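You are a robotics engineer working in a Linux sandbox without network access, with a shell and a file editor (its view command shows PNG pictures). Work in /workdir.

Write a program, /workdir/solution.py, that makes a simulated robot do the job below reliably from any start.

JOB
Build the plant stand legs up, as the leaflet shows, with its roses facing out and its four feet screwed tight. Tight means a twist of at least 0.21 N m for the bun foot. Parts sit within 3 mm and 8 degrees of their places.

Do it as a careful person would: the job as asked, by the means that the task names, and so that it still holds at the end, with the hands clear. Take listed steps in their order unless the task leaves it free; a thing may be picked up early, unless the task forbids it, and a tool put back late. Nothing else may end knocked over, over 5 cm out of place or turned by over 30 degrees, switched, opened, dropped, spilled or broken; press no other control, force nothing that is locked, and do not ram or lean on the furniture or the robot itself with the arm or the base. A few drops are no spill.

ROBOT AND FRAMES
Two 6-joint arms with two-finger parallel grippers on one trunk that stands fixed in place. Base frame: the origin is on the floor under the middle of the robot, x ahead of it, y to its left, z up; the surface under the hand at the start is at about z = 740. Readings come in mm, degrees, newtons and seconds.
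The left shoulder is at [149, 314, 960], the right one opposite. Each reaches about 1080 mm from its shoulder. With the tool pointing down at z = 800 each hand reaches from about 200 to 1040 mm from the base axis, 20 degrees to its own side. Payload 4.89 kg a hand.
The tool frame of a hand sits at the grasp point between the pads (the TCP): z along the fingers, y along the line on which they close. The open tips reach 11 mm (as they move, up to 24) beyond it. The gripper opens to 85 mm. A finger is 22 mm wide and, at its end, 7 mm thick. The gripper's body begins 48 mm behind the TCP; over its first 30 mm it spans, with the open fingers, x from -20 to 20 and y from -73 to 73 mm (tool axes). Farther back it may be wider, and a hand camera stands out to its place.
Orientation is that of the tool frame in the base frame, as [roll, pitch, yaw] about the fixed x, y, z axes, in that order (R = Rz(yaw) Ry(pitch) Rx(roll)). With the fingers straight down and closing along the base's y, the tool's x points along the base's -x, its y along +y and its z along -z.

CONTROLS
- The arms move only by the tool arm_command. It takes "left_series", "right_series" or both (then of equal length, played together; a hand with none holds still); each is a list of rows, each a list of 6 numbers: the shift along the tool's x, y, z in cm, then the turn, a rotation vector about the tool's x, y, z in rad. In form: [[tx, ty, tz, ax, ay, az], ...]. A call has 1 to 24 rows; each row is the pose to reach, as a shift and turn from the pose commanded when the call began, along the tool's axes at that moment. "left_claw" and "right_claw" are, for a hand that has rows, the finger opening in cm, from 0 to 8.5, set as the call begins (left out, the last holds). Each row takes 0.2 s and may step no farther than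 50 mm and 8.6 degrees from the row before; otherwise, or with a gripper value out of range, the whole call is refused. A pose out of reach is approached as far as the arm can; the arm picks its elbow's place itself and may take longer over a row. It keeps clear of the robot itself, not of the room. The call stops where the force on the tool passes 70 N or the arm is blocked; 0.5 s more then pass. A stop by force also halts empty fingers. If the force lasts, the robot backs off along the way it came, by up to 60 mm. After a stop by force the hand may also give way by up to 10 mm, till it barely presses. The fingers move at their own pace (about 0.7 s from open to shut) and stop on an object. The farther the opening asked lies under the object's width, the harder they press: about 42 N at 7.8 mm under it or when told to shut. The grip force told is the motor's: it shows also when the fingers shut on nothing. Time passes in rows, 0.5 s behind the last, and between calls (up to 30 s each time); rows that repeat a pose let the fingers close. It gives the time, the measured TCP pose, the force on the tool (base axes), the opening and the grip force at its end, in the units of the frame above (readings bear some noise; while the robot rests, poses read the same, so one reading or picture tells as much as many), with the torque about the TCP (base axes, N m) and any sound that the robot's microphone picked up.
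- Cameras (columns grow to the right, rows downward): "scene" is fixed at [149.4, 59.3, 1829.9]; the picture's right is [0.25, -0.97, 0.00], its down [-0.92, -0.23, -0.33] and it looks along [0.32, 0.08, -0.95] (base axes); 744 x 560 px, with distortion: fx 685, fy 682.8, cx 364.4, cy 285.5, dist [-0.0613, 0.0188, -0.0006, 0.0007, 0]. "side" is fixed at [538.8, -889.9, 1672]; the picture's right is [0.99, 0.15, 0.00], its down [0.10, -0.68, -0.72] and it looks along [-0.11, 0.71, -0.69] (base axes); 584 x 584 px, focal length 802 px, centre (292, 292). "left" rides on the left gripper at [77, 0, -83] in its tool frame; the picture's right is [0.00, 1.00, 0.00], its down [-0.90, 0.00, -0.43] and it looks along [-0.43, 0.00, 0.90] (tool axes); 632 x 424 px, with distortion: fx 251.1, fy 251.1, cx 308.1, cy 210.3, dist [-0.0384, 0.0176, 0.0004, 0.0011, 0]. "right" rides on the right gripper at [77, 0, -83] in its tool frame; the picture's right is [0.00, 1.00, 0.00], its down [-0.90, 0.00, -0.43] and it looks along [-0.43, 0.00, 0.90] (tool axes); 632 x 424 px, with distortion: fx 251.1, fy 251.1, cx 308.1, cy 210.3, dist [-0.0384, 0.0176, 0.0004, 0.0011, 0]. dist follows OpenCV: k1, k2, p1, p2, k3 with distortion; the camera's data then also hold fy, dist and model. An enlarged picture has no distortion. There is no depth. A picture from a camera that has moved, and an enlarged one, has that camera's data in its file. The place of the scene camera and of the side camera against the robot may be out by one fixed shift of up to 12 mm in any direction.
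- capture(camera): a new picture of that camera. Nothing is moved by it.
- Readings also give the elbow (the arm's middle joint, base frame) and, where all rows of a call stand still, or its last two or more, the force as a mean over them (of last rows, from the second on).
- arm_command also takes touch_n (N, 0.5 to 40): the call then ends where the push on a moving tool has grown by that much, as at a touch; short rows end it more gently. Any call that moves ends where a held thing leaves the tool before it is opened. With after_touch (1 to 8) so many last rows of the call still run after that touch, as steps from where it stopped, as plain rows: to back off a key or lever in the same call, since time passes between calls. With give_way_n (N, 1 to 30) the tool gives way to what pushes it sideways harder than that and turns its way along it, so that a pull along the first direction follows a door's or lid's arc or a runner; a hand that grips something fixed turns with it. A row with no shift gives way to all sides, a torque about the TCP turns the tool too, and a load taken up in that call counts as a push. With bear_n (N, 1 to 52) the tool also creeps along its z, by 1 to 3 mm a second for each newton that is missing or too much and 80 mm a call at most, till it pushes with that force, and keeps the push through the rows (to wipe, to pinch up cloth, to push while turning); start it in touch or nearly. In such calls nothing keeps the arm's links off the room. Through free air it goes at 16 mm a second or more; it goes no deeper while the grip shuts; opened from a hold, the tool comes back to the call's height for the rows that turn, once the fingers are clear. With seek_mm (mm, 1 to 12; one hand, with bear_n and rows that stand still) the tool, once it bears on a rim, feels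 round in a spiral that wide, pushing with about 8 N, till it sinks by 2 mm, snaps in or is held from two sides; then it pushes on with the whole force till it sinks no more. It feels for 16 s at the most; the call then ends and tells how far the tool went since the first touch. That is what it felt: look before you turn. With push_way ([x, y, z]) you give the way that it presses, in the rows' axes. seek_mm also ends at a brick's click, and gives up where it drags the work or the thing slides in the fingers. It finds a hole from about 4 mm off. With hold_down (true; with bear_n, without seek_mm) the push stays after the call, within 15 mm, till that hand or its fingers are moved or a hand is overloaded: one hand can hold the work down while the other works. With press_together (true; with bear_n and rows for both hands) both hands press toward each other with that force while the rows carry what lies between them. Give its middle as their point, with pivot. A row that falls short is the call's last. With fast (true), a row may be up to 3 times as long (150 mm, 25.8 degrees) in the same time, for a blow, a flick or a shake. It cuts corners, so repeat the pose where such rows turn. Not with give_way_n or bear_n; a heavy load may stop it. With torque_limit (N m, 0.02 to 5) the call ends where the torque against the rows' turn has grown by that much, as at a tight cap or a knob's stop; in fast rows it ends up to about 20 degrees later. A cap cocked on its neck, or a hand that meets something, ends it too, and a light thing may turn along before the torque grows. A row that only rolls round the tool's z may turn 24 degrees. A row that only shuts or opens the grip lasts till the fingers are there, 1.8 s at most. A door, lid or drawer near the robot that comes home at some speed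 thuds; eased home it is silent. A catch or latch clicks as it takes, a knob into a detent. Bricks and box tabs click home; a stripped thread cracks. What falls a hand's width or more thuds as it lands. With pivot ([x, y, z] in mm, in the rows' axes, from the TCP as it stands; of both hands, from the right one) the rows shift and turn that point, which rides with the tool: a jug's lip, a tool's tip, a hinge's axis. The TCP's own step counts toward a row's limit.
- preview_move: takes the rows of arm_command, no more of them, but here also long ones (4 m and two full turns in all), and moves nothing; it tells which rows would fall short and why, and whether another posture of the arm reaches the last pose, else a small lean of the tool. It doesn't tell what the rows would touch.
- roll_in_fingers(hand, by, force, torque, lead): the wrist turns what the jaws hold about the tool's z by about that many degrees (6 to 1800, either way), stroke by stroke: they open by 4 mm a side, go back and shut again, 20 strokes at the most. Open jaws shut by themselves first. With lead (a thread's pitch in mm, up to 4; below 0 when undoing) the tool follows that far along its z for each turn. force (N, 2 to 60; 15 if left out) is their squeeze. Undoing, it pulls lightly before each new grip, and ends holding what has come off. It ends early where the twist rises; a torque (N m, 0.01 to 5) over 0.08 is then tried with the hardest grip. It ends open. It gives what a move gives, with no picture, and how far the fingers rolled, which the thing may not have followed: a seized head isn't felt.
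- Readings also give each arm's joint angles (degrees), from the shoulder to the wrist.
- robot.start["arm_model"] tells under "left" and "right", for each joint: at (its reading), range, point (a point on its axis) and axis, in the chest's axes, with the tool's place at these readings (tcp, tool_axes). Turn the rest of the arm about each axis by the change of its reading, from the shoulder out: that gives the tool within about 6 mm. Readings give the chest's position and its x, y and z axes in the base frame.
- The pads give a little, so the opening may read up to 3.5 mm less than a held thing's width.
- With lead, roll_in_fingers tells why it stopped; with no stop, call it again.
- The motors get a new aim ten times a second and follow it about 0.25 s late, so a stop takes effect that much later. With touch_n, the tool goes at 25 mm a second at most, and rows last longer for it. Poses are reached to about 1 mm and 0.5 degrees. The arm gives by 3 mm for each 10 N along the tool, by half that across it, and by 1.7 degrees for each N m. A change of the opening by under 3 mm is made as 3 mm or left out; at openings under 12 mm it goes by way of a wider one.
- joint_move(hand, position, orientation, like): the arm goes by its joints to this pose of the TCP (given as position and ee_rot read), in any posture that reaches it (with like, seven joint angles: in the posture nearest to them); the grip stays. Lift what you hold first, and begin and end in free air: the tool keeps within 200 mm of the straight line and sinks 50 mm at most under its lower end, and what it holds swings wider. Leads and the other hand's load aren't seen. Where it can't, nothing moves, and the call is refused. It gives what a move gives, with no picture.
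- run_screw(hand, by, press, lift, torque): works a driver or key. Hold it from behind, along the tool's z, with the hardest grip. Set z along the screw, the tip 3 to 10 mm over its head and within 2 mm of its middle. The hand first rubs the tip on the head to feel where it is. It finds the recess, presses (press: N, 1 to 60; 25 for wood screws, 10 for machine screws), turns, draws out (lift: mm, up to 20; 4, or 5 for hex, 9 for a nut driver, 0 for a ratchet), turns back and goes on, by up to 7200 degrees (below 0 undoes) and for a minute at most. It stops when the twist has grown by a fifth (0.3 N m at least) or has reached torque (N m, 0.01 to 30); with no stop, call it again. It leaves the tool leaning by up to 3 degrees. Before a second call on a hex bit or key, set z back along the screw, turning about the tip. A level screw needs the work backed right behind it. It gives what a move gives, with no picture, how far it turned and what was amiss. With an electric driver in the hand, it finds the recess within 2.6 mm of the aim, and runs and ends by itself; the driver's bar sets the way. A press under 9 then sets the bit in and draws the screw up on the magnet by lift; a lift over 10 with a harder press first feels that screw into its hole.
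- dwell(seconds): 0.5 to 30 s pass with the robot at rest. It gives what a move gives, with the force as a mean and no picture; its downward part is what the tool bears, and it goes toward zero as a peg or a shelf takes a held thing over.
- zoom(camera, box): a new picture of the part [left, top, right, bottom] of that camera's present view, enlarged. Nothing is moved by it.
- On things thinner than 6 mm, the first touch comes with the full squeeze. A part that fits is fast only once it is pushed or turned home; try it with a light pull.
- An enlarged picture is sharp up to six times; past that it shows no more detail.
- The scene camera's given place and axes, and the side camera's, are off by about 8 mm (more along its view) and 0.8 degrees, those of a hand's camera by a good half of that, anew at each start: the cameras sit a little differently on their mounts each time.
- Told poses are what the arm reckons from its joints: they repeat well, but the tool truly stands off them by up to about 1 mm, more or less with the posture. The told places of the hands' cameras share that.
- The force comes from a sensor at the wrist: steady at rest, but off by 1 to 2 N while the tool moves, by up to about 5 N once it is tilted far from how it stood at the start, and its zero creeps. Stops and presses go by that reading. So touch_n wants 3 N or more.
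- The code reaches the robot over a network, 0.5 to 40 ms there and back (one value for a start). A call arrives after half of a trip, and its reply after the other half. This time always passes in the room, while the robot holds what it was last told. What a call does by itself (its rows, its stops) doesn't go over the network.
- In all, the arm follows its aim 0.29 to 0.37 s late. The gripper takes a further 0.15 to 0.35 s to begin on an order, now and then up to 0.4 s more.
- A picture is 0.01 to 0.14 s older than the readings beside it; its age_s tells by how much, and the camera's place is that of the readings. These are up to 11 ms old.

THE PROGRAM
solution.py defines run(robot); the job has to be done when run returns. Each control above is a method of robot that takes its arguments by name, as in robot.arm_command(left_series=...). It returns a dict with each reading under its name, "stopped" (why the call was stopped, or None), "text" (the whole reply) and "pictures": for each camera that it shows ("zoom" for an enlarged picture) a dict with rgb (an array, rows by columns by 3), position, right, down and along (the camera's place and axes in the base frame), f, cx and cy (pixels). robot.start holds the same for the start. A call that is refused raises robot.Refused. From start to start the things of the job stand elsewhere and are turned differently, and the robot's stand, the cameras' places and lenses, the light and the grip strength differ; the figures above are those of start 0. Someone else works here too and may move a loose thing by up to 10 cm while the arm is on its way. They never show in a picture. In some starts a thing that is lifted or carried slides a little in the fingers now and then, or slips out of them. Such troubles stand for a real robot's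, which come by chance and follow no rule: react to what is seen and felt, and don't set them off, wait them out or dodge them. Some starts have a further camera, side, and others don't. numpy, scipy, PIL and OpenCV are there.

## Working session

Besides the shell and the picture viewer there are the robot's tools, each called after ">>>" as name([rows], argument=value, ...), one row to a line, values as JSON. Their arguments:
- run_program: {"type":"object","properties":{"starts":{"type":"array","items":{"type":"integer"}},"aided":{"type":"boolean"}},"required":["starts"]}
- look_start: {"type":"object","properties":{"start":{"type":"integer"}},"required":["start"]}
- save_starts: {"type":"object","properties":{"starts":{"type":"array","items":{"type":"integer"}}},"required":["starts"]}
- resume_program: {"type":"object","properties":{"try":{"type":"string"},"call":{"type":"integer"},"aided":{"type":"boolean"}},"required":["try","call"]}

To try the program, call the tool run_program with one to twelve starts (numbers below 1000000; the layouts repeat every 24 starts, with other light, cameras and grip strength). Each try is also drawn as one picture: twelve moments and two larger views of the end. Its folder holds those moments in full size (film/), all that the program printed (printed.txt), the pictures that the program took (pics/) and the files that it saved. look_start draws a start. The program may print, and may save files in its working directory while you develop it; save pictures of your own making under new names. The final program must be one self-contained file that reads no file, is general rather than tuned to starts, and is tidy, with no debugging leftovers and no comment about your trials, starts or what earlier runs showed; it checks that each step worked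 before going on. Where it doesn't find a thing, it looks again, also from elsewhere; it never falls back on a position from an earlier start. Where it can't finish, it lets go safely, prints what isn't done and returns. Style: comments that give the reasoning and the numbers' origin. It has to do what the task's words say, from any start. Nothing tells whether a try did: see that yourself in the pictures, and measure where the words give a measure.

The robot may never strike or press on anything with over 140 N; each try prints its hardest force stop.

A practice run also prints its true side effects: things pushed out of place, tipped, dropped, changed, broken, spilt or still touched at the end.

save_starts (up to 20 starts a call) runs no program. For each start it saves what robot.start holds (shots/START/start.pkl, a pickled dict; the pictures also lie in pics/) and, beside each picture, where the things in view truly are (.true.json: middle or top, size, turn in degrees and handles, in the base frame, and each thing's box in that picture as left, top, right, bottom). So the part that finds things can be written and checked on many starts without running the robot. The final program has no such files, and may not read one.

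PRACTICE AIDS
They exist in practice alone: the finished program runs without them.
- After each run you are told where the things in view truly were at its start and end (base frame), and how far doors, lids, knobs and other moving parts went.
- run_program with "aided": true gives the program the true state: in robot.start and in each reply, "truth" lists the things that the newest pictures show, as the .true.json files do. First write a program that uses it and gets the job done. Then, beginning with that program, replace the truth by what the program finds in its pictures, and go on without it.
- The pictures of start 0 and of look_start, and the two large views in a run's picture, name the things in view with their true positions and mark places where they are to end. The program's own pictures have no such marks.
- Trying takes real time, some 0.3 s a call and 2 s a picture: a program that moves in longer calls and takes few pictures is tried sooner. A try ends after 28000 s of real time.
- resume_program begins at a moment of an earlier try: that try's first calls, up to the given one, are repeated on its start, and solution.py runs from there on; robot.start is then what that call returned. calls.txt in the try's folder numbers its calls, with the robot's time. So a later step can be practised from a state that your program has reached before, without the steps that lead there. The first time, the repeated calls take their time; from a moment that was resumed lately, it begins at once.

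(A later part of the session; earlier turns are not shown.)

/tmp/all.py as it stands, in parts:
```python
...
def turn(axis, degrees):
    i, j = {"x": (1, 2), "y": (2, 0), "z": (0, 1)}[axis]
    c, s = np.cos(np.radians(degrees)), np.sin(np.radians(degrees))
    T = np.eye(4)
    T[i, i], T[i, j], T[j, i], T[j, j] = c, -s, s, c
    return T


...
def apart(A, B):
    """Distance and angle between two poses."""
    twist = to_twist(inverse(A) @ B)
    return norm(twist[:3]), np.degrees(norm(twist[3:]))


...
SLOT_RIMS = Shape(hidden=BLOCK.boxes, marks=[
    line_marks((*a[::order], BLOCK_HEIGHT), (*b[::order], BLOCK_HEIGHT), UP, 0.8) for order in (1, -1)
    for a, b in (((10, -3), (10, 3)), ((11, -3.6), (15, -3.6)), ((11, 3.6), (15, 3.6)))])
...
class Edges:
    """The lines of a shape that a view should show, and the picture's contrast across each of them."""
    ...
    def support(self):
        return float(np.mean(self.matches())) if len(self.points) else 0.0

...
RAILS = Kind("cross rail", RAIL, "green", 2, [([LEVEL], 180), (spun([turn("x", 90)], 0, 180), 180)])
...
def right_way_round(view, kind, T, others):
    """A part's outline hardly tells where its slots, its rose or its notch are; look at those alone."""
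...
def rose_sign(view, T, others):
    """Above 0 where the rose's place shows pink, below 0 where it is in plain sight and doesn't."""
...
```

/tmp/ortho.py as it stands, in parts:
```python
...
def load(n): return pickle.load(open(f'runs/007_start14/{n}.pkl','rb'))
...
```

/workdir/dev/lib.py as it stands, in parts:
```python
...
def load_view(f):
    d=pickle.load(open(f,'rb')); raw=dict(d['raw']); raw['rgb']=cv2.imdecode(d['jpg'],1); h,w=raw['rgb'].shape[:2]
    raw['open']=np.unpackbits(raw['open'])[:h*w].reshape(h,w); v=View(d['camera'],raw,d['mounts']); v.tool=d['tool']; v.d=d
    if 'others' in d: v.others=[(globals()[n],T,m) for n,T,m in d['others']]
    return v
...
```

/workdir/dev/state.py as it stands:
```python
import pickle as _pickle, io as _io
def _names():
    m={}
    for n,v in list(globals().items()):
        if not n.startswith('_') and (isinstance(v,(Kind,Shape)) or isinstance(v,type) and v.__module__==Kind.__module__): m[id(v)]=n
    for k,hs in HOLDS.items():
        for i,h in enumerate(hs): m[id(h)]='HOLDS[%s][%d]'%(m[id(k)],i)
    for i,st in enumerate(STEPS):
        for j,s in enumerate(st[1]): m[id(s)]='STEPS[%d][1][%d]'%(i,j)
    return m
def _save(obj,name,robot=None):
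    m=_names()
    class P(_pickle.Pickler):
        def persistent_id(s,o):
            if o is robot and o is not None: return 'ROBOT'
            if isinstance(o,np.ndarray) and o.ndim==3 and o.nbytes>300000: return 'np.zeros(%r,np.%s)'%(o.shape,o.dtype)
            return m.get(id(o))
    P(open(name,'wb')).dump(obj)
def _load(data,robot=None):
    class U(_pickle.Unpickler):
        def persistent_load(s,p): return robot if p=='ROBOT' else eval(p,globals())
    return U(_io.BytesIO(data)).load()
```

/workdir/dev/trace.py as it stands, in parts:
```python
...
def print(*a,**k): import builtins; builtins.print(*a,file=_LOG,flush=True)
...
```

```bash
cd /workdir; ls runs/021_start3 | grep -v '^v0\|^state' ; tail -c 3500 runs/021_start3/log.txt; cat dev/brief.py; cat dev/build.py
```

```text
calls.txt
film
film.png
log.txt
pics
printed.txt
solution.py
9] [-3.  1.  3.] 30.7 -18.4
    touch [ 0.3 -0.5  3.6] [-0.6 -0.4  0.7] [2. 2. 2.] 30.7 -18.4
    roll [2.5 2.1 0.9] [-0.1 -0.4 -0.1] [7. 1. 1.] 47.1 151.5
None ['left_mean force', 'right_mean force', 'fingers rolled', 'strokes']
time: 1021.9
fingers rolled: 1070.0
strokes: 7
1610 c590 STOP the twist at the wrist rose to the torque asked for
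    roll [ 0.8  1.3 -0.2] [ 0.  -0.3  0.5] [ 3.  2. -1.] 47.1 13.0
'the twist at the wrist rose to the torque asked for' ['left_mean force', 'right_mean force', 'fingers rolled', 'strokes']
time: 1070.5
fingers rolled: 384.0
strokes: 5
stopped: the twist at the wrist rose to the torque asked for
1613 c594    fit STAND 0.73 [-1.1 -0.9  0.  -0.   0.   0.4]
1614 c595    fit FOOT 0.97 [ 0.   0.6  0.2 -0.  -0.  -0. ]
1614 c595 PICK bun foot [ 696. -310.  753.] right lean 0 cost 0.1
1618 c597    fit FOOT 1.00 [-0.5 -0.2 -0.1  0.  -0.  -0. ]
1632 c605    held 0.89 [ 0.  0. -0.  0.]
1632 c605    fit FOOT 0.91 [-0.1  0.9  0.5 -0.2 -1.   0. ]
1632 c605    fit FOOT 0.93 [-0.1  0.1  0.3  0.  -0.4  0. ]
1634 c606    fit STAND 0.83 [ 0.3  0.1  0.  -0.  -0.  -0.1]
1635 c607    fit TIPS 0.91 [ 0.1  0.1 -0.   0.   0.   0. ]
   mouth False False -7.6 [-0.5 -0.6  0.3] [ 3.  0. -3.]
    mouth [-0.2  0.4  4.4] [-0.5 -0.6  0.3] [ 3.  0. -3.] 31.9 -6.5
    touch [-0.2  0.4  4.4] [ 0.  -0.4  1.2] [ 2.  0. -2.] 31.9 -6.5
    roll [1.5 3.1 0.2] [ 0.3 -0.2  0.1] [1. 7. 1.] 48.0 152.6
None ['left_mean force', 'right_mean force', 'fingers rolled', 'strokes']
time: 1174.5
fingers rolled: 1060.0
strokes: 7
1876 c619 STOP the twist at the wrist rose to the torque asked for
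    roll [ 1.1  0.8 -1.5] [ 0.7 -0.2  0.3] [ 1. 10. -1.] 48.4 -25.4
'the twist at the wrist rose to the torque asked for' ['left_mean force', 'right_mean force', 'fingers rolled', 'strokes']
time: 1224.0
fingers rolled: 405.0
strokes: 5
stopped: the twist at the wrist rose to the torque asked for
1879 c623    fit STAND 0.70 [ 0.  -0.8 -0.  -0.   0.  -0.4]
1879 c624    fit FOOT 0.97 [-0.6  0.2 -0.2 -0.  -0.1  0. ]
1880 c624 PICK bun foot [ 920. -149.  753.] right lean 20 cost 0.6
1885 c627    fit FOOT 1.00 [-0.6 -0.   0.1  0.  -0.  -0. ]
1893 c633 set down at [ 893. -185.  740.]
1895 c635    held 0.94 [ 0.  0. -0. -0.]
1904 c641 PICK bun foot [ 893. -185.  753.] right lean 0 cost 0.0
1905 c643    fit FOOT 1.00 [ 0.8  0.5 -0.2 -0.  -0.   0. ]
1916 c651    held 0.94 [ 0.  0.  0. -0.]
1916 c651    fit FOOT 0.93 [ 0.5  0.9 -0.  -0.  -1.  -0. ]
1916 c651    fit FOOT 0.93 [-0.   0.   0.   0.1 -0.2  0. ]
1917 c652    fit STAND 0.85 [-0.2  0.2 -0.  -0.  -0.  -0.1]
1917 c653    fit TIPS 0.73 [-0.  -0.2  0.  -0.  -0.  -0. ]
   mouth False False -8.1 [-0.2  0.6 -0.3] [3. 4. 3.]
    mouth [0.2 0.3 3.9] [-0.2  0.6 -0.3] [3. 4. 3.] 31.6 -1.8
    touch [0.2 0.3 3.9] [ 0.3 -0.3  1.2] [3. 4. 5.] 31.6 -1.8
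    roll [-1.   1.7  2.3] [0.3 0.  0.2] [-2.  7.  2.] 47.1 147.9
None ['left_mean force', 'right_mean force', 'fingers rolled', 'strokes']
time: 1350.2
fingers rolled: 1050.0
strokes: 7
2112 c665 STOP the twist at the wrist rose to the torque asked for
    roll [ 0.6 -0.4  2.6] [-0.1 -0.1 -0.3] [1. 1. 1.] 47.7 17.6
'the twist at the wrist rose to the torque asked for' ['left_mean force', 'right_mean force', 'fingers rolled', 'strokes']
time: 1399.0
fingers rolled: 380.0
strokes: 5
stopped: the twist at the wrist rose to the torque asked for
2116 c669    fit STAND 0.85 [ 0.  -0.1 -0.  -0.  -0.  -0.1]
2116 c670    fit FOOT 1.00 [ 0.  -0.   0.1 -0.  -0.   0. ]
2119 c671 end cpu 81
import sys,glob,re
for d in sorted(glob.glob(f'/workdir/runs/{sys.argv[1]}*'),key=lambda d:int(d.split('start')[1])):
    print('==',d.split('/')[-1]); last=''
    for l in open(d+'/log.txt'):
        l=re.sub(r' +',' ',l.strip())
        if 'PICK' in l: last=' '.join(l.split()[1:2]+l.split()[3:]); continue
        m=re.search(r'held ([\d.]+) \[(.*)\]',l)
        odd=any(k in l for k in ('TROUBLE','STOP','SOUND','set down','seek','Error','Not done','end cpu','mouth True','mouth False True','NOTE')) or ('survey' in l and '{}' not in l)
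        if m: v=[abs(float(x)) for x in m[2].split()]; odd=float(m[1])<0.6 or max(v)>4
        m=re.search(r'down \w+ ([-\d.]+)',l)
        if m: odd=float(m[1])>2.5
        if odd:
            if last: print('  >',last); last=''
            print('   ',l[:170])
"""build.py            tidy file
build.py t [hook.py]         with trace; the hook runs at import
build.py t RUN N [hook.py]   resume from state N of that run"""
import sys,glob,os,base64,zlib
files=sorted(glob.glob('/workdir/src/*.py'))
s=''.join(open(f).read() for f in files)
a=sys.argv[1:]
if a:
    st=hook=extra=''
    if len(a)==2: extra=open(a[1]).read()
    if len(a)>2:
        f=glob.glob(f'/workdir/runs/{a[1]}*/state{int(a[2]):04d}.pkl')[0]; print(f)
        st=base64.b64encode(zlib.compress(open(f,'rb').read())).decode()
    if len(a)>3: hook=open(a[3]).read()
    s+='\n\n'+open('/workdir/dev/state.py').read()+open('/workdir/dev/trace.py').read()+f'_RESUME={st!r}\n_HOOK={hook!r}\n'+extra
open('/workdir/solution.py','w').write(s); compile(s,'solution.py','exec'); print(len(s.splitlines()),'lines')
```

```bash
cd /workdir; for s in 2 3 11 12 19; do echo "== $s"; awk '/PICK cross/{p=1} /PICK bun/{p=0} p' runs/021_start$s/log.txt | grep -v 'fit STAND' | sed 's/  */ /g' | cut -c1-110 | awk '!/down True/ || n++<3' | head -34; done
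```

```text
== 2
 865 c498 PICK cross rail [ 444. -622. 746.] right lean 0 cost 0.0
 870 c500 fit RAIL 0.97 [ 0. 0.3 -0.1 -0. -0. -0. ]
 888 c508 held 0.74 [ 0.6 -0.6 -0.2 -0.5]
 889 c508 fit RAIL 0.81 [-0. 0. -0.4 -0. 0.1 0. ]
 891 c510 fit RAIL 0.85 [-0.3 0.1 -1.4 -0. 0.8 0.1]
 894 c515 fit TIPS 0.87 [ 0.2 0.4 0.1 0. -0. 0. ]
 mouth False False -7.7 [ 0.9 -0.5 1.1] [ 6. 14. 1.]
 913 c525 held 0.70 [-0. 0. -0. -0.]
 down False -0.8 [ 0.6 -0.7 2.3]
 923 c532 fit RAIL 0.84 [-0.3 0.1 -0. -0. -0. -0.1]
 923 c532 PICK cross rail [ 494. -799. 746.] right lean -180 cost 0.0
 926 c534 fit RAIL 1.00 [-0.1 0.2 -0.1 -0. 0. 0. ]
 943 c542 held 0.92 [-0.4 -1. -1.7 -2.5]
 943 c542 fit RAIL 0.89 [ 0. 0. -0.2 0.1 0. 0. ]
 946 c544 fit RAIL 0.96 [-0.2 -0.5 0.2 0.6 -0. 0. ]
 949 c549 fit TIPS 0.93 [ 0. 0.2 0.1 -0. 0. -0.1]
 mouth False False -9.1 [ 0.6 -1.6 1.4] [ 2. 12. 4.]
 979 c559 held 0.96 [0. 0. 0. 0.]
 down True 4.9 [ 0.8 -1. 2.5]
 992 c562 held 0.99 [ 0. 0. 0. -0.]
 down True 4.9 [-0.2 -0.9 2.4]
1008 c566 held 0.93 [ 0. 0. -0. -0.]
 down True 4.7 [ 0. -1.8 2.6]
1024 c570 held 0.98 [ 1. 0.9 1.2 -3.6]
1038 c574 held 0.95 [0. 0. 0. 0.]
1052 c578 held 0.95 [0. 0. 0. 0.]
1065 c582 held 0.95 [-0. 0. 0. 0.]
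1076 c586 held 0.94 [ 0. -0. 0. -0.]
1089 c590 held 0.98 [0. 0. 0. 0.]
1092 c591 TROUBLE the cross rail sticks above its seat
the cross rail sticks above its seat
Not done: the cross rail sticks above its seat
1092 c591 end cpu 73
== 3
 784 c434 PICK cross rail [ 398. -794. 746.] right lean 0 cost 0.1
 788 c436 fit RAIL 0.95 [ 0.2 -0.2 -0.2 0.1 0.1 0. ]
 807 c444 held 0.87 [ 0. -0. -0. 0.]
 807 c444 fit RAIL 0.89 [ 1.3 1.2 0.2 0. -0.4 0.1]
 809 c445 fit RAIL 0.99 [ 0.1 -0.1 0.1 0. -0.4 -0.1]
 811 c450 fit TIPS 0.90 [-0.2 -0. 0.1 0. -0. 0.1]
 mouth False False -7.9 [-0.4 -0.6 -0.6] [10. -3. 1.]
 826 c460 held 0.94 [-0. -0. 0. 0.]
 down False 0.0 [-1.6 -0.7 4.2]
 838 c467 fit RAIL 0.81 [ 0.3 -0.1 -0.1 0. -0. -0.3]
 838 c467 PICK cross rail [ 465. -730. 746.] right lean -180 cost 0.1
 841 c469 fit RAIL 1.00 [ 0.2 -0. -0.1 0. 0. 0. ]
 860 c477 held 0.88 [-0. 0. -0. 0.]
 860 c477 fit RAIL 0.88 [ 0.8 0.4 -0. -0.4 -0. 0.1]
 862 c478 fit RAIL 0.92 [ 0.1 0.3 0.2 -0. 0. -0.1]
 865 c483 fit TIPS 0.95 [ 0. -0.1 0.1 -0. 0. -0. ]
 mouth False False -7.8 [-0.4 -0.4 0. ] [ 7. -4. 1.]
 878 c493 held 0.92 [ 0. 0. 0. -0.]
 down True 3.5 [-0.2 -0.8 -0.5]
 889 c496 held 0.90 [-0. 0. 0. 0.]
 down False -1.0 [-0.2 -1.4 3.6]
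 904 c504 fit RAIL 0.87 [ 0.8 -0.5 -0.3 0.1 0. 0.2]
== 11
 778 c430 PICK cross rail [685. -79. 746.] left lean 0 cost 3.2
 784 c433 fit RAIL 0.97 [-0. -1.3 -0.2 0. -0.1 0.1]
 804 c442 held 0.94 [-2. 0. 2.9 3.1]
 804 c442 fit RAIL 0.89 [-0.3 0.2 0.5 0.8 0.7 0.1]
 805 c444 fit RAIL 0.99 [ 0.1 -0.1 -0.4 -0.1 -0.1 -0.1]
 808 c449 fit TIPS 0.90 [-0. -0.1 0.1 0. -0. 0. ]
 mouth False False -7.9 [-0.5 -0.2 0. ] [ 4. -6. 2.]
 825 c459 held 0.93 [ 0. 0.2 -0.2 -0.2]
 down False -0.1 [-1. -0.5 2.5]
 841 c466 fit RAIL 0.91 [-0.7 -0.4 -0.3 0.1 0.1 -0.1]
 841 c466 PICK cross rail [ 713. -126. 746.] left lean -180 cost 0.2
 847 c468 fit RAIL 1.00 [-0.8 -0.7 -0.3 0. 0.1 0.1]
 867 c477 held 0.86 [ 0.8 1. -0.3 -1.3]
 867 c477 fit RAIL 0.88 [ 0.1 -0.1 -0.1 0.1 -0.1 0.1]
 869 c479 fit RAIL 0.87 [-0.2 -0.3 0.2 -0.1 0. 0.1]
 872 c484 fit TIPS 0.82 [ 0.2 0.3 -0. 0. 0. 0. ]
 mouth False False -7.9 [-0.6 -0.2 -0.3] [ 4. -9. 3.]
 885 c494 held 0.93 [-0. 0. 0. 0.]
 down True 3.7 [-0.7 -0.2 1.9]
 898 c497 held 0.88 [-0. -0. 0. -0.]
 down True 3.6 [-1. -0.2 1.3]
 906 c500 held 0.91 [-0. 0. -0. 0.]
 down False 0.4 [-2.4 -0.2 3.9]
 922 c508 fit RAIL 0.94 [ 0.6 0.4 -0.6 0. -0. -0.2]
== 12
 751 c403 PICK cross rail [725. 66. 746.] left lean 0 cost 3.6
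 755 c405 fit RAIL 0.97 [ 0.2 0.1 -0.2 -0. 0.1 -0. ]
 771 c413 held 0.91 [ 0. -0.3 1.2 -1.6]
 771 c413 fit RAIL 0.95 [-0.2 -0.1 0.3 0.8 1.2 0.1]
 773 c415 fit RAIL 0.98 [-0.2 -0.2 0.1 -0. -0. -0.1]
 776 c420 fit TIPS 0.89 [ 0.2 -0. 0. 0. -0. -0. ]
 mouth False False -8.0 [0.2 0.1 0.7] [-1. 4. 4.]
 785 c426 held 0.96 [ 0. 0. -0. 0.]
 down False -0.4 [-0.4 0.7 4. ]
 800 c433 fit RAIL 0.91 [-0.4 -0. -0.2 0.1 0.1 -0.2]
 800 c433 PICK cross rail [775. 23. 746.] left lean -180 cost 0.1
 804 c435 fit RAIL 0.99 [ 0.2 -0.1 -0.2 -0. 0.1 0. ]
 819 c443 held 0.91 [0. 0. 0. 0.]
 819 c443 fit RAIL 0.90 [ 0. 0.4 -0.1 0.4 -0.3 -0.3]
 820 c445 fit RAIL 0.98 [-0.1 0.2 0.1 0.1 -0.1 0.2]
 823 c450 fit TIPS 0.85 [ 0.5 -0.2 0.1 -0. -0. -0. ]
 mouth False False -8.0 [0. 0.2 0.1] [-3. -1. 2.]
 838 c460 held 0.97 [ 0.4 0.3 -0.1 -0.2]
 down False -0.3 [-0.4 -0.2 3. ]
 851 c467 fit RAIL 0.77 [ 0.3 -0.5 0.1 0. 0. 0.1]
== 19
 727 c420 PICK cross rail [ 691. -118. 745.] left lean 0 cost 0.2
 730 c422 fit RAIL 0.96 [-0.7 -0.4 -0.3 -0. 0.1 0. ]
 745 c430 held 0.91 [-0. 0. -0. 0.]
 745 c430 fit RAIL 0.94 [ 0.5 -0.6 -0.5 -0.3 -0.4 0.2]
 746 c432 fit RAIL 0.98 [-0.2 0.1 0.2 0. 0. -0.1]
 749 c437 fit TIPS 0.91 [ 0. 0. -0. -0. 0. -0.1]
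 mouth False False -8.0 [-0.2 -0.1 0.7] [ 4. -3. 3.]
 759 c443 held 0.88 [-0.3 -0.2 0.3 -0.3]
 down False -1.0 [-0.5 0. 3.3]
 772 c450 fit RAIL 0.89 [ 0.8 -0.2 -0.5 0. 0. -0. ]
 772 c450 PICK cross rail [ 661. -178. 746.] left lean -180 cost 0.2
 776 c452 fit RAIL 1.00 [-0.5 -0.4 -0.3 0. 0.1 0. ]
 791 c460 held 0.95 [ 2.1 -0.5 -4.5 -6.9]
 791 c460 fit RAIL 0.90 [-0. 0. -0. -0.1 0. 0. ]
 792 c461 fit RAIL 0.97 [ 0.4 0. 0.4 -0.5 0.4 -0.1]
 795 c466 fit TIPS 0.89 [ 0. 0.1 0.2 -0. -0. -0.1]
 mouth False False -7.1 [-1.2 -0.9 3.9] [ 18. -22. 3.]
 825 c476 held 0.94 [ 0.3 0.3 -3.6 -2.6]
 834 c479 held 0.95 [-0. 0. -0. 0.]
 834 c479 fit RAIL 0.92 [ 0.2 -0.1 -0.3 -0.1 0.1 -0.1]
 834 c480 fit RAIL 0.94 [ 0.3 0.2 -0.3 -0.5 0.3 -0. ]
 837 c485 fit TIPS 0.90 [ 0.1 -0.1 0.3 0. 0. 0. ]
 mouth True True -4.0 [ 0.1 -0.2 1. ] [10. 2. 3.]
 853 c489 held 0.88 [-0. -0. 0. -0.]
 down True 11.5 [0.2 0.3 1.7]
 862 c491 held 0.95 [ 1.7 -0.2 2. -8. ]
 down True 9.8 [0.1 0.2 1.6]
 871 c494 held 0.93 [-0. 0. -0. 0.]
 down True 9.9 [0.3 0.5 1.5]
 886 c498 held 0.98 [-0. 0. -0. 0.]
 899 c502 held 0.93 [-0. 0. -0. 0.]
 909 c505 held 0.96 [-0. 0. 0. 0.]
 922 c509 held 0.94 [-0. 0. -0. -0.]
 932 c513 held 0.97 [-0. -0. -0. 0.]
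```

```bash
cd /workdir; sed -n 60,140p dev/lib.py; cat dev/state.py
```

```text
    print({k:'%.2f+-%.2f'%(P[k],sd[i]) for i,k in enumerate(free)},'rms %.3f'%np.std(res),len(res))
    return P
def mosaics():
    out={}
    for f in sorted(glob.glob('/workdir/runs/*/mosaic.pkl')):
        out[int(f.split('start')[1].split('/')[0])]=f
    return dict(sorted(out.items()))
def truth(s):
    f=glob.glob(f'/workdir/shots/{s%24}/pics/*scene*.true.json')
    return json.load(open(f[0]))['things'] if f else []
class Fake:
    def __init__(s,st): s.start=st
def rig_for(s,reading=None):
    rig=Rig(Fake(pickle.load(open(f'/workdir/shots/{s%24}/start.pkl','rb'))))
    if reading: rig.reading.update(reading)
    return rig
def load_mosaic(s):
    d=pickle.load(open(mosaics()[s],'rb')); rig=rig_for(s,d['reading']); m=d['mosaic']
    if 'open' not in m: m['open']=cv2.erode((m['rgb'].max(-1)>0).astype(np.uint8),np.ones((9,9),np.uint8))
    return rig,rig._view('scene',d['scene']),rig._view('scene',m)
def load_view(f):
    d=pickle.load(open(f,'rb')); raw=dict(d['raw']); raw['rgb']=cv2.imdecode(d['jpg'],1); h,w=raw['rgb'].shape[:2]
    raw['open']=np.unpackbits(raw['open'])[:h*w].reshape(h,w); v=View(d['camera'],raw,d['mounts']); v.tool=d['tool']; v.d=d
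    if 'others' in d: v.others=[(globals()[n],T,m) for n,T,m in d['others']]
    return v
def load_site(f):
    d=pickle.load(open(f,'rb')); s=int(f.split('start')[1].split('/')[0].split('_')[0]); rig=rig_for(s,d['reading']); rig.mounts.update(d['mounts'])
    site=Site(d['bench']); site.doubt=0; site.seen=d['seen']; site.clutter=[(Shape(hidden=b),T,m) for b,T,m in d['clutter']]
    K={k.name:k for k in (TOP,PEGS,RACKS,SHEET)+PARTS}
    for n,T,seat,sup in d['things']: t=Thing(K[n],T,sup); t.seat=seat; site.things.append(t)
    return rig,site
def show(files,cols=3,scale=1,path='/workdir/pics/m.png'):
    """fit files; those of one picture are drawn together"""
    by={}
    for f in files: by.setdefault(f.rsplit('_',1)[0],[]).append(f)
    ims=[]
    for k,fs in by.items():
        vs=[load_view(f) for f in fs]; ims.append(overlay(vs[0],[(globals()[f.rsplit('_',1)[1][:-4].split('.')[0]],v.d['T']) for f,v in zip(fs,vs) if 'T' in v.d],scale))
    mont(ims,cols,path,labels=[k.split('/')[-1] for k in by])
exec(open('/workdir/dev/state.py').read())
def state(run,n=None):
    fs=sorted(glob.glob(f'/workdir/runs/{run.rstrip("/")}/state*.pkl')); f=fs[0] if n is None else fs[-1] if n<0 else [f for f in fs if int(f[-8:-4])<=n][-1]
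    return _load(open(f,'rb').read())[0]
def full(run,n):
    f=[f for f in sorted(glob.glob(f'/workdir/runs/{run}/state*.pkl')) if int(f[-8:-4])<=n][-1]
    return _load(open(f,'rb').read())
def nm(shape): return next((n for n,v in globals().items() if v is shape),'?')
import pickle as _pickle, io as _io
def _names():
    m={}
    for n,v in list(globals().items()):
        if not n.startswith('_') and (isinstance(v,(Kind,Shape)) or isinstance(v,type) and v.__module__==Kind.__module__): m[id(v)]=n
    for k,hs in HOLDS.items():
        for i,h in enumerate(hs): m[id(h)]='HOLDS[%s][%d]'%(m[id(k)],i)
    for i,st in enumerate(STEPS):
        for j,s in enumerate(st[1]): m[id(s)]='STEPS[%d][1][%d]'%(i,j)
    return m
def _save(obj,name,robot=None):
    m=_names()
    class P(_pickle.Pickler):
        def persistent_id(s,o):
            if o is robot and o is not None: return 'ROBOT'
            if isinstance(o,np.ndarray) and o.ndim==3 and o.nbytes>300000: return 'np.zeros(%r,np.%s)'%(o.shape,o.dtype)
            return m.get(id(o))
    P(open(name,'wb')).dump(obj)
def _load(data,robot=None):
    class U(_pickle.Unpickler):
        def persistent_load(s,p): return robot if p=='ROBOT' else eval(p,globals())
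    return U(_io.BytesIO(data)).load()
```

```bash
cd /workdir; cat > /tmp/v1.py <<'EOF'
import sys; sys.path.insert(0,'/workdir/dev')
from lib import *
import collections
R=collections.defaultdict(list)
for f in sorted(glob.glob('/workdir/runs/021_start*/v*.pkl')):
    n=f.rsplit('_',1)[1][:-4]
    if n not in ('BLOCK','APRON','LEG','RAIL','FOOT'): continue
    d=pickle.load(open(f,'rb'))
    if len(d.get('args',()))<2 or d['args'][1]!=10: continue
    v=load_view(f); T0,T=d['T0'],d['T']; sh=globals()[n]
    sup=Edges(v,sh,T,1.2,v.others).support(); dz=T[2,3]-T0[2,3]; a=apart(T0,T)[1]; x=''
    if n=='BLOCK':
        s=[Edges(v,SLOT_RIMS,T@turn('z',k),1.2,v.others).support() for k in (0,90,180,270)]; x='%.0f'%(100*(s[0]-max(s[1:])))
    if n=='APRON': x='%.0f/%.0f'%tuple(100*rose_sign(v,U,v.others) for U in (T,T@turn('z',180)))
    if n=='RAIL': x=str(apart(T,right_way_round(v,RAILS,T,v.others))[1]>1)
    R[n].append('%d z%.1f a%.0f %s'%(sup*100,dz,a,x))
for n,l in R.items(): print(n,' | '.join(l))
EOF
python3 /tmp/v1.py
```

```text
BLOCK 99 z-1.3 a0 0 | 98 z-2.0 a0 0 | 99 z-1.6 a0 0 | 99 z-2.1 a0 48 | 99 z-0.8 a0 50 | 99 z-1.3 a0 50 | 100 z-0.9 a0 50 | 99 z-1.1 a1 50 | 100 z-1.0 a0 50 | 100 z-0.5 a0 50 | 100 z-1.2 a0 50 | 99 z-1.0 a0 50 | 100 z-1.0 a0 50 | 100 z-1.3 a0 50 | 98 z-1.7 a0 49 | 96 z-0.9 a1 49 | 99 z-1.3 a0 0 | 99 z-0.8 a0 50 | 83 z-0.2 a0 4 | 95 z-0.5 a0 0 | 92 z-1.3 a0 23 | 99 z-0.7 a0 50 | 80 z-0.3 a0 49
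APRON 100 z0.9 a0 10/-14 | 94 z2.2 a0 10/-11 | 100 z-2.0 a0 10/-15 | 99 z1.1 a0 6/-12 | 100 z0.2 a0 9/-14 | 98 z1.4 a0 7/-13 | 99 z-1.8 a0 9/-13 | 100 z-0.3 a0 7/-12 | 98 z2.5 a1 8/-13 | 100 z-0.5 a0 5/-12 | 100 z-1.8 a0 8/-12 | 100 z-0.8 a0 7/-11 | 98 z3.1 a0 12/-10 | 100 z0.2 a0 2/-13 | 100 z-0.6 a0 2/-15 | 100 z-1.0 a0 10/-9 | 100 z0.3 a0 6/-12 | 99 z-0.3 a0 10/-14 | 100 z-0.3 a0 10/-14 | 100 z-0.0 a0 6/-12
LEG 91 z1.3 a0  | 90 z0.5 a0  | 88 z1.0 a0  | 86 z1.1 a0  | 84 z-0.6 a0  | 92 z1.4 a0  | 88 z0.7 a0  | 86 z0.7 a0  | 79 z0.4 a0  | 89 z1.2 a0  | 87 z1.7 a0  | 85 z1.3 a0  | 81 z-1.2 a0  | 85 z0.8 a0  | 86 z0.4 a0  | 87 z1.4 a0  | 76 z-1.6 a0  | 87 z1.6 a0  | 90 z1.8 a0  | 87 z1.5 a0 
RAIL 90 z-0.3 a0 False | 93 z-0.6 a0 False | 91 z-0.2 a0 False | 76 z0.1 a0 False | 89 z-0.5 a0 False | 83 z-0.0 a0 False | 80 z-0.1 a0 False | 87 z-0.3 a0 False
FOOT 98 z-0.0 a0  | 93 z-0.2 a0  | 92 z-0.2 a0  | 86 z-0.4 a0  | 99 z-0.1 a0  | 97 z0.1 a0  | 87 z-0.3 a0  | 97 z0.0 a0  | 97 z0.2 a0  | 97 z-0.2 a0  | 99 z0.1 a0 
```

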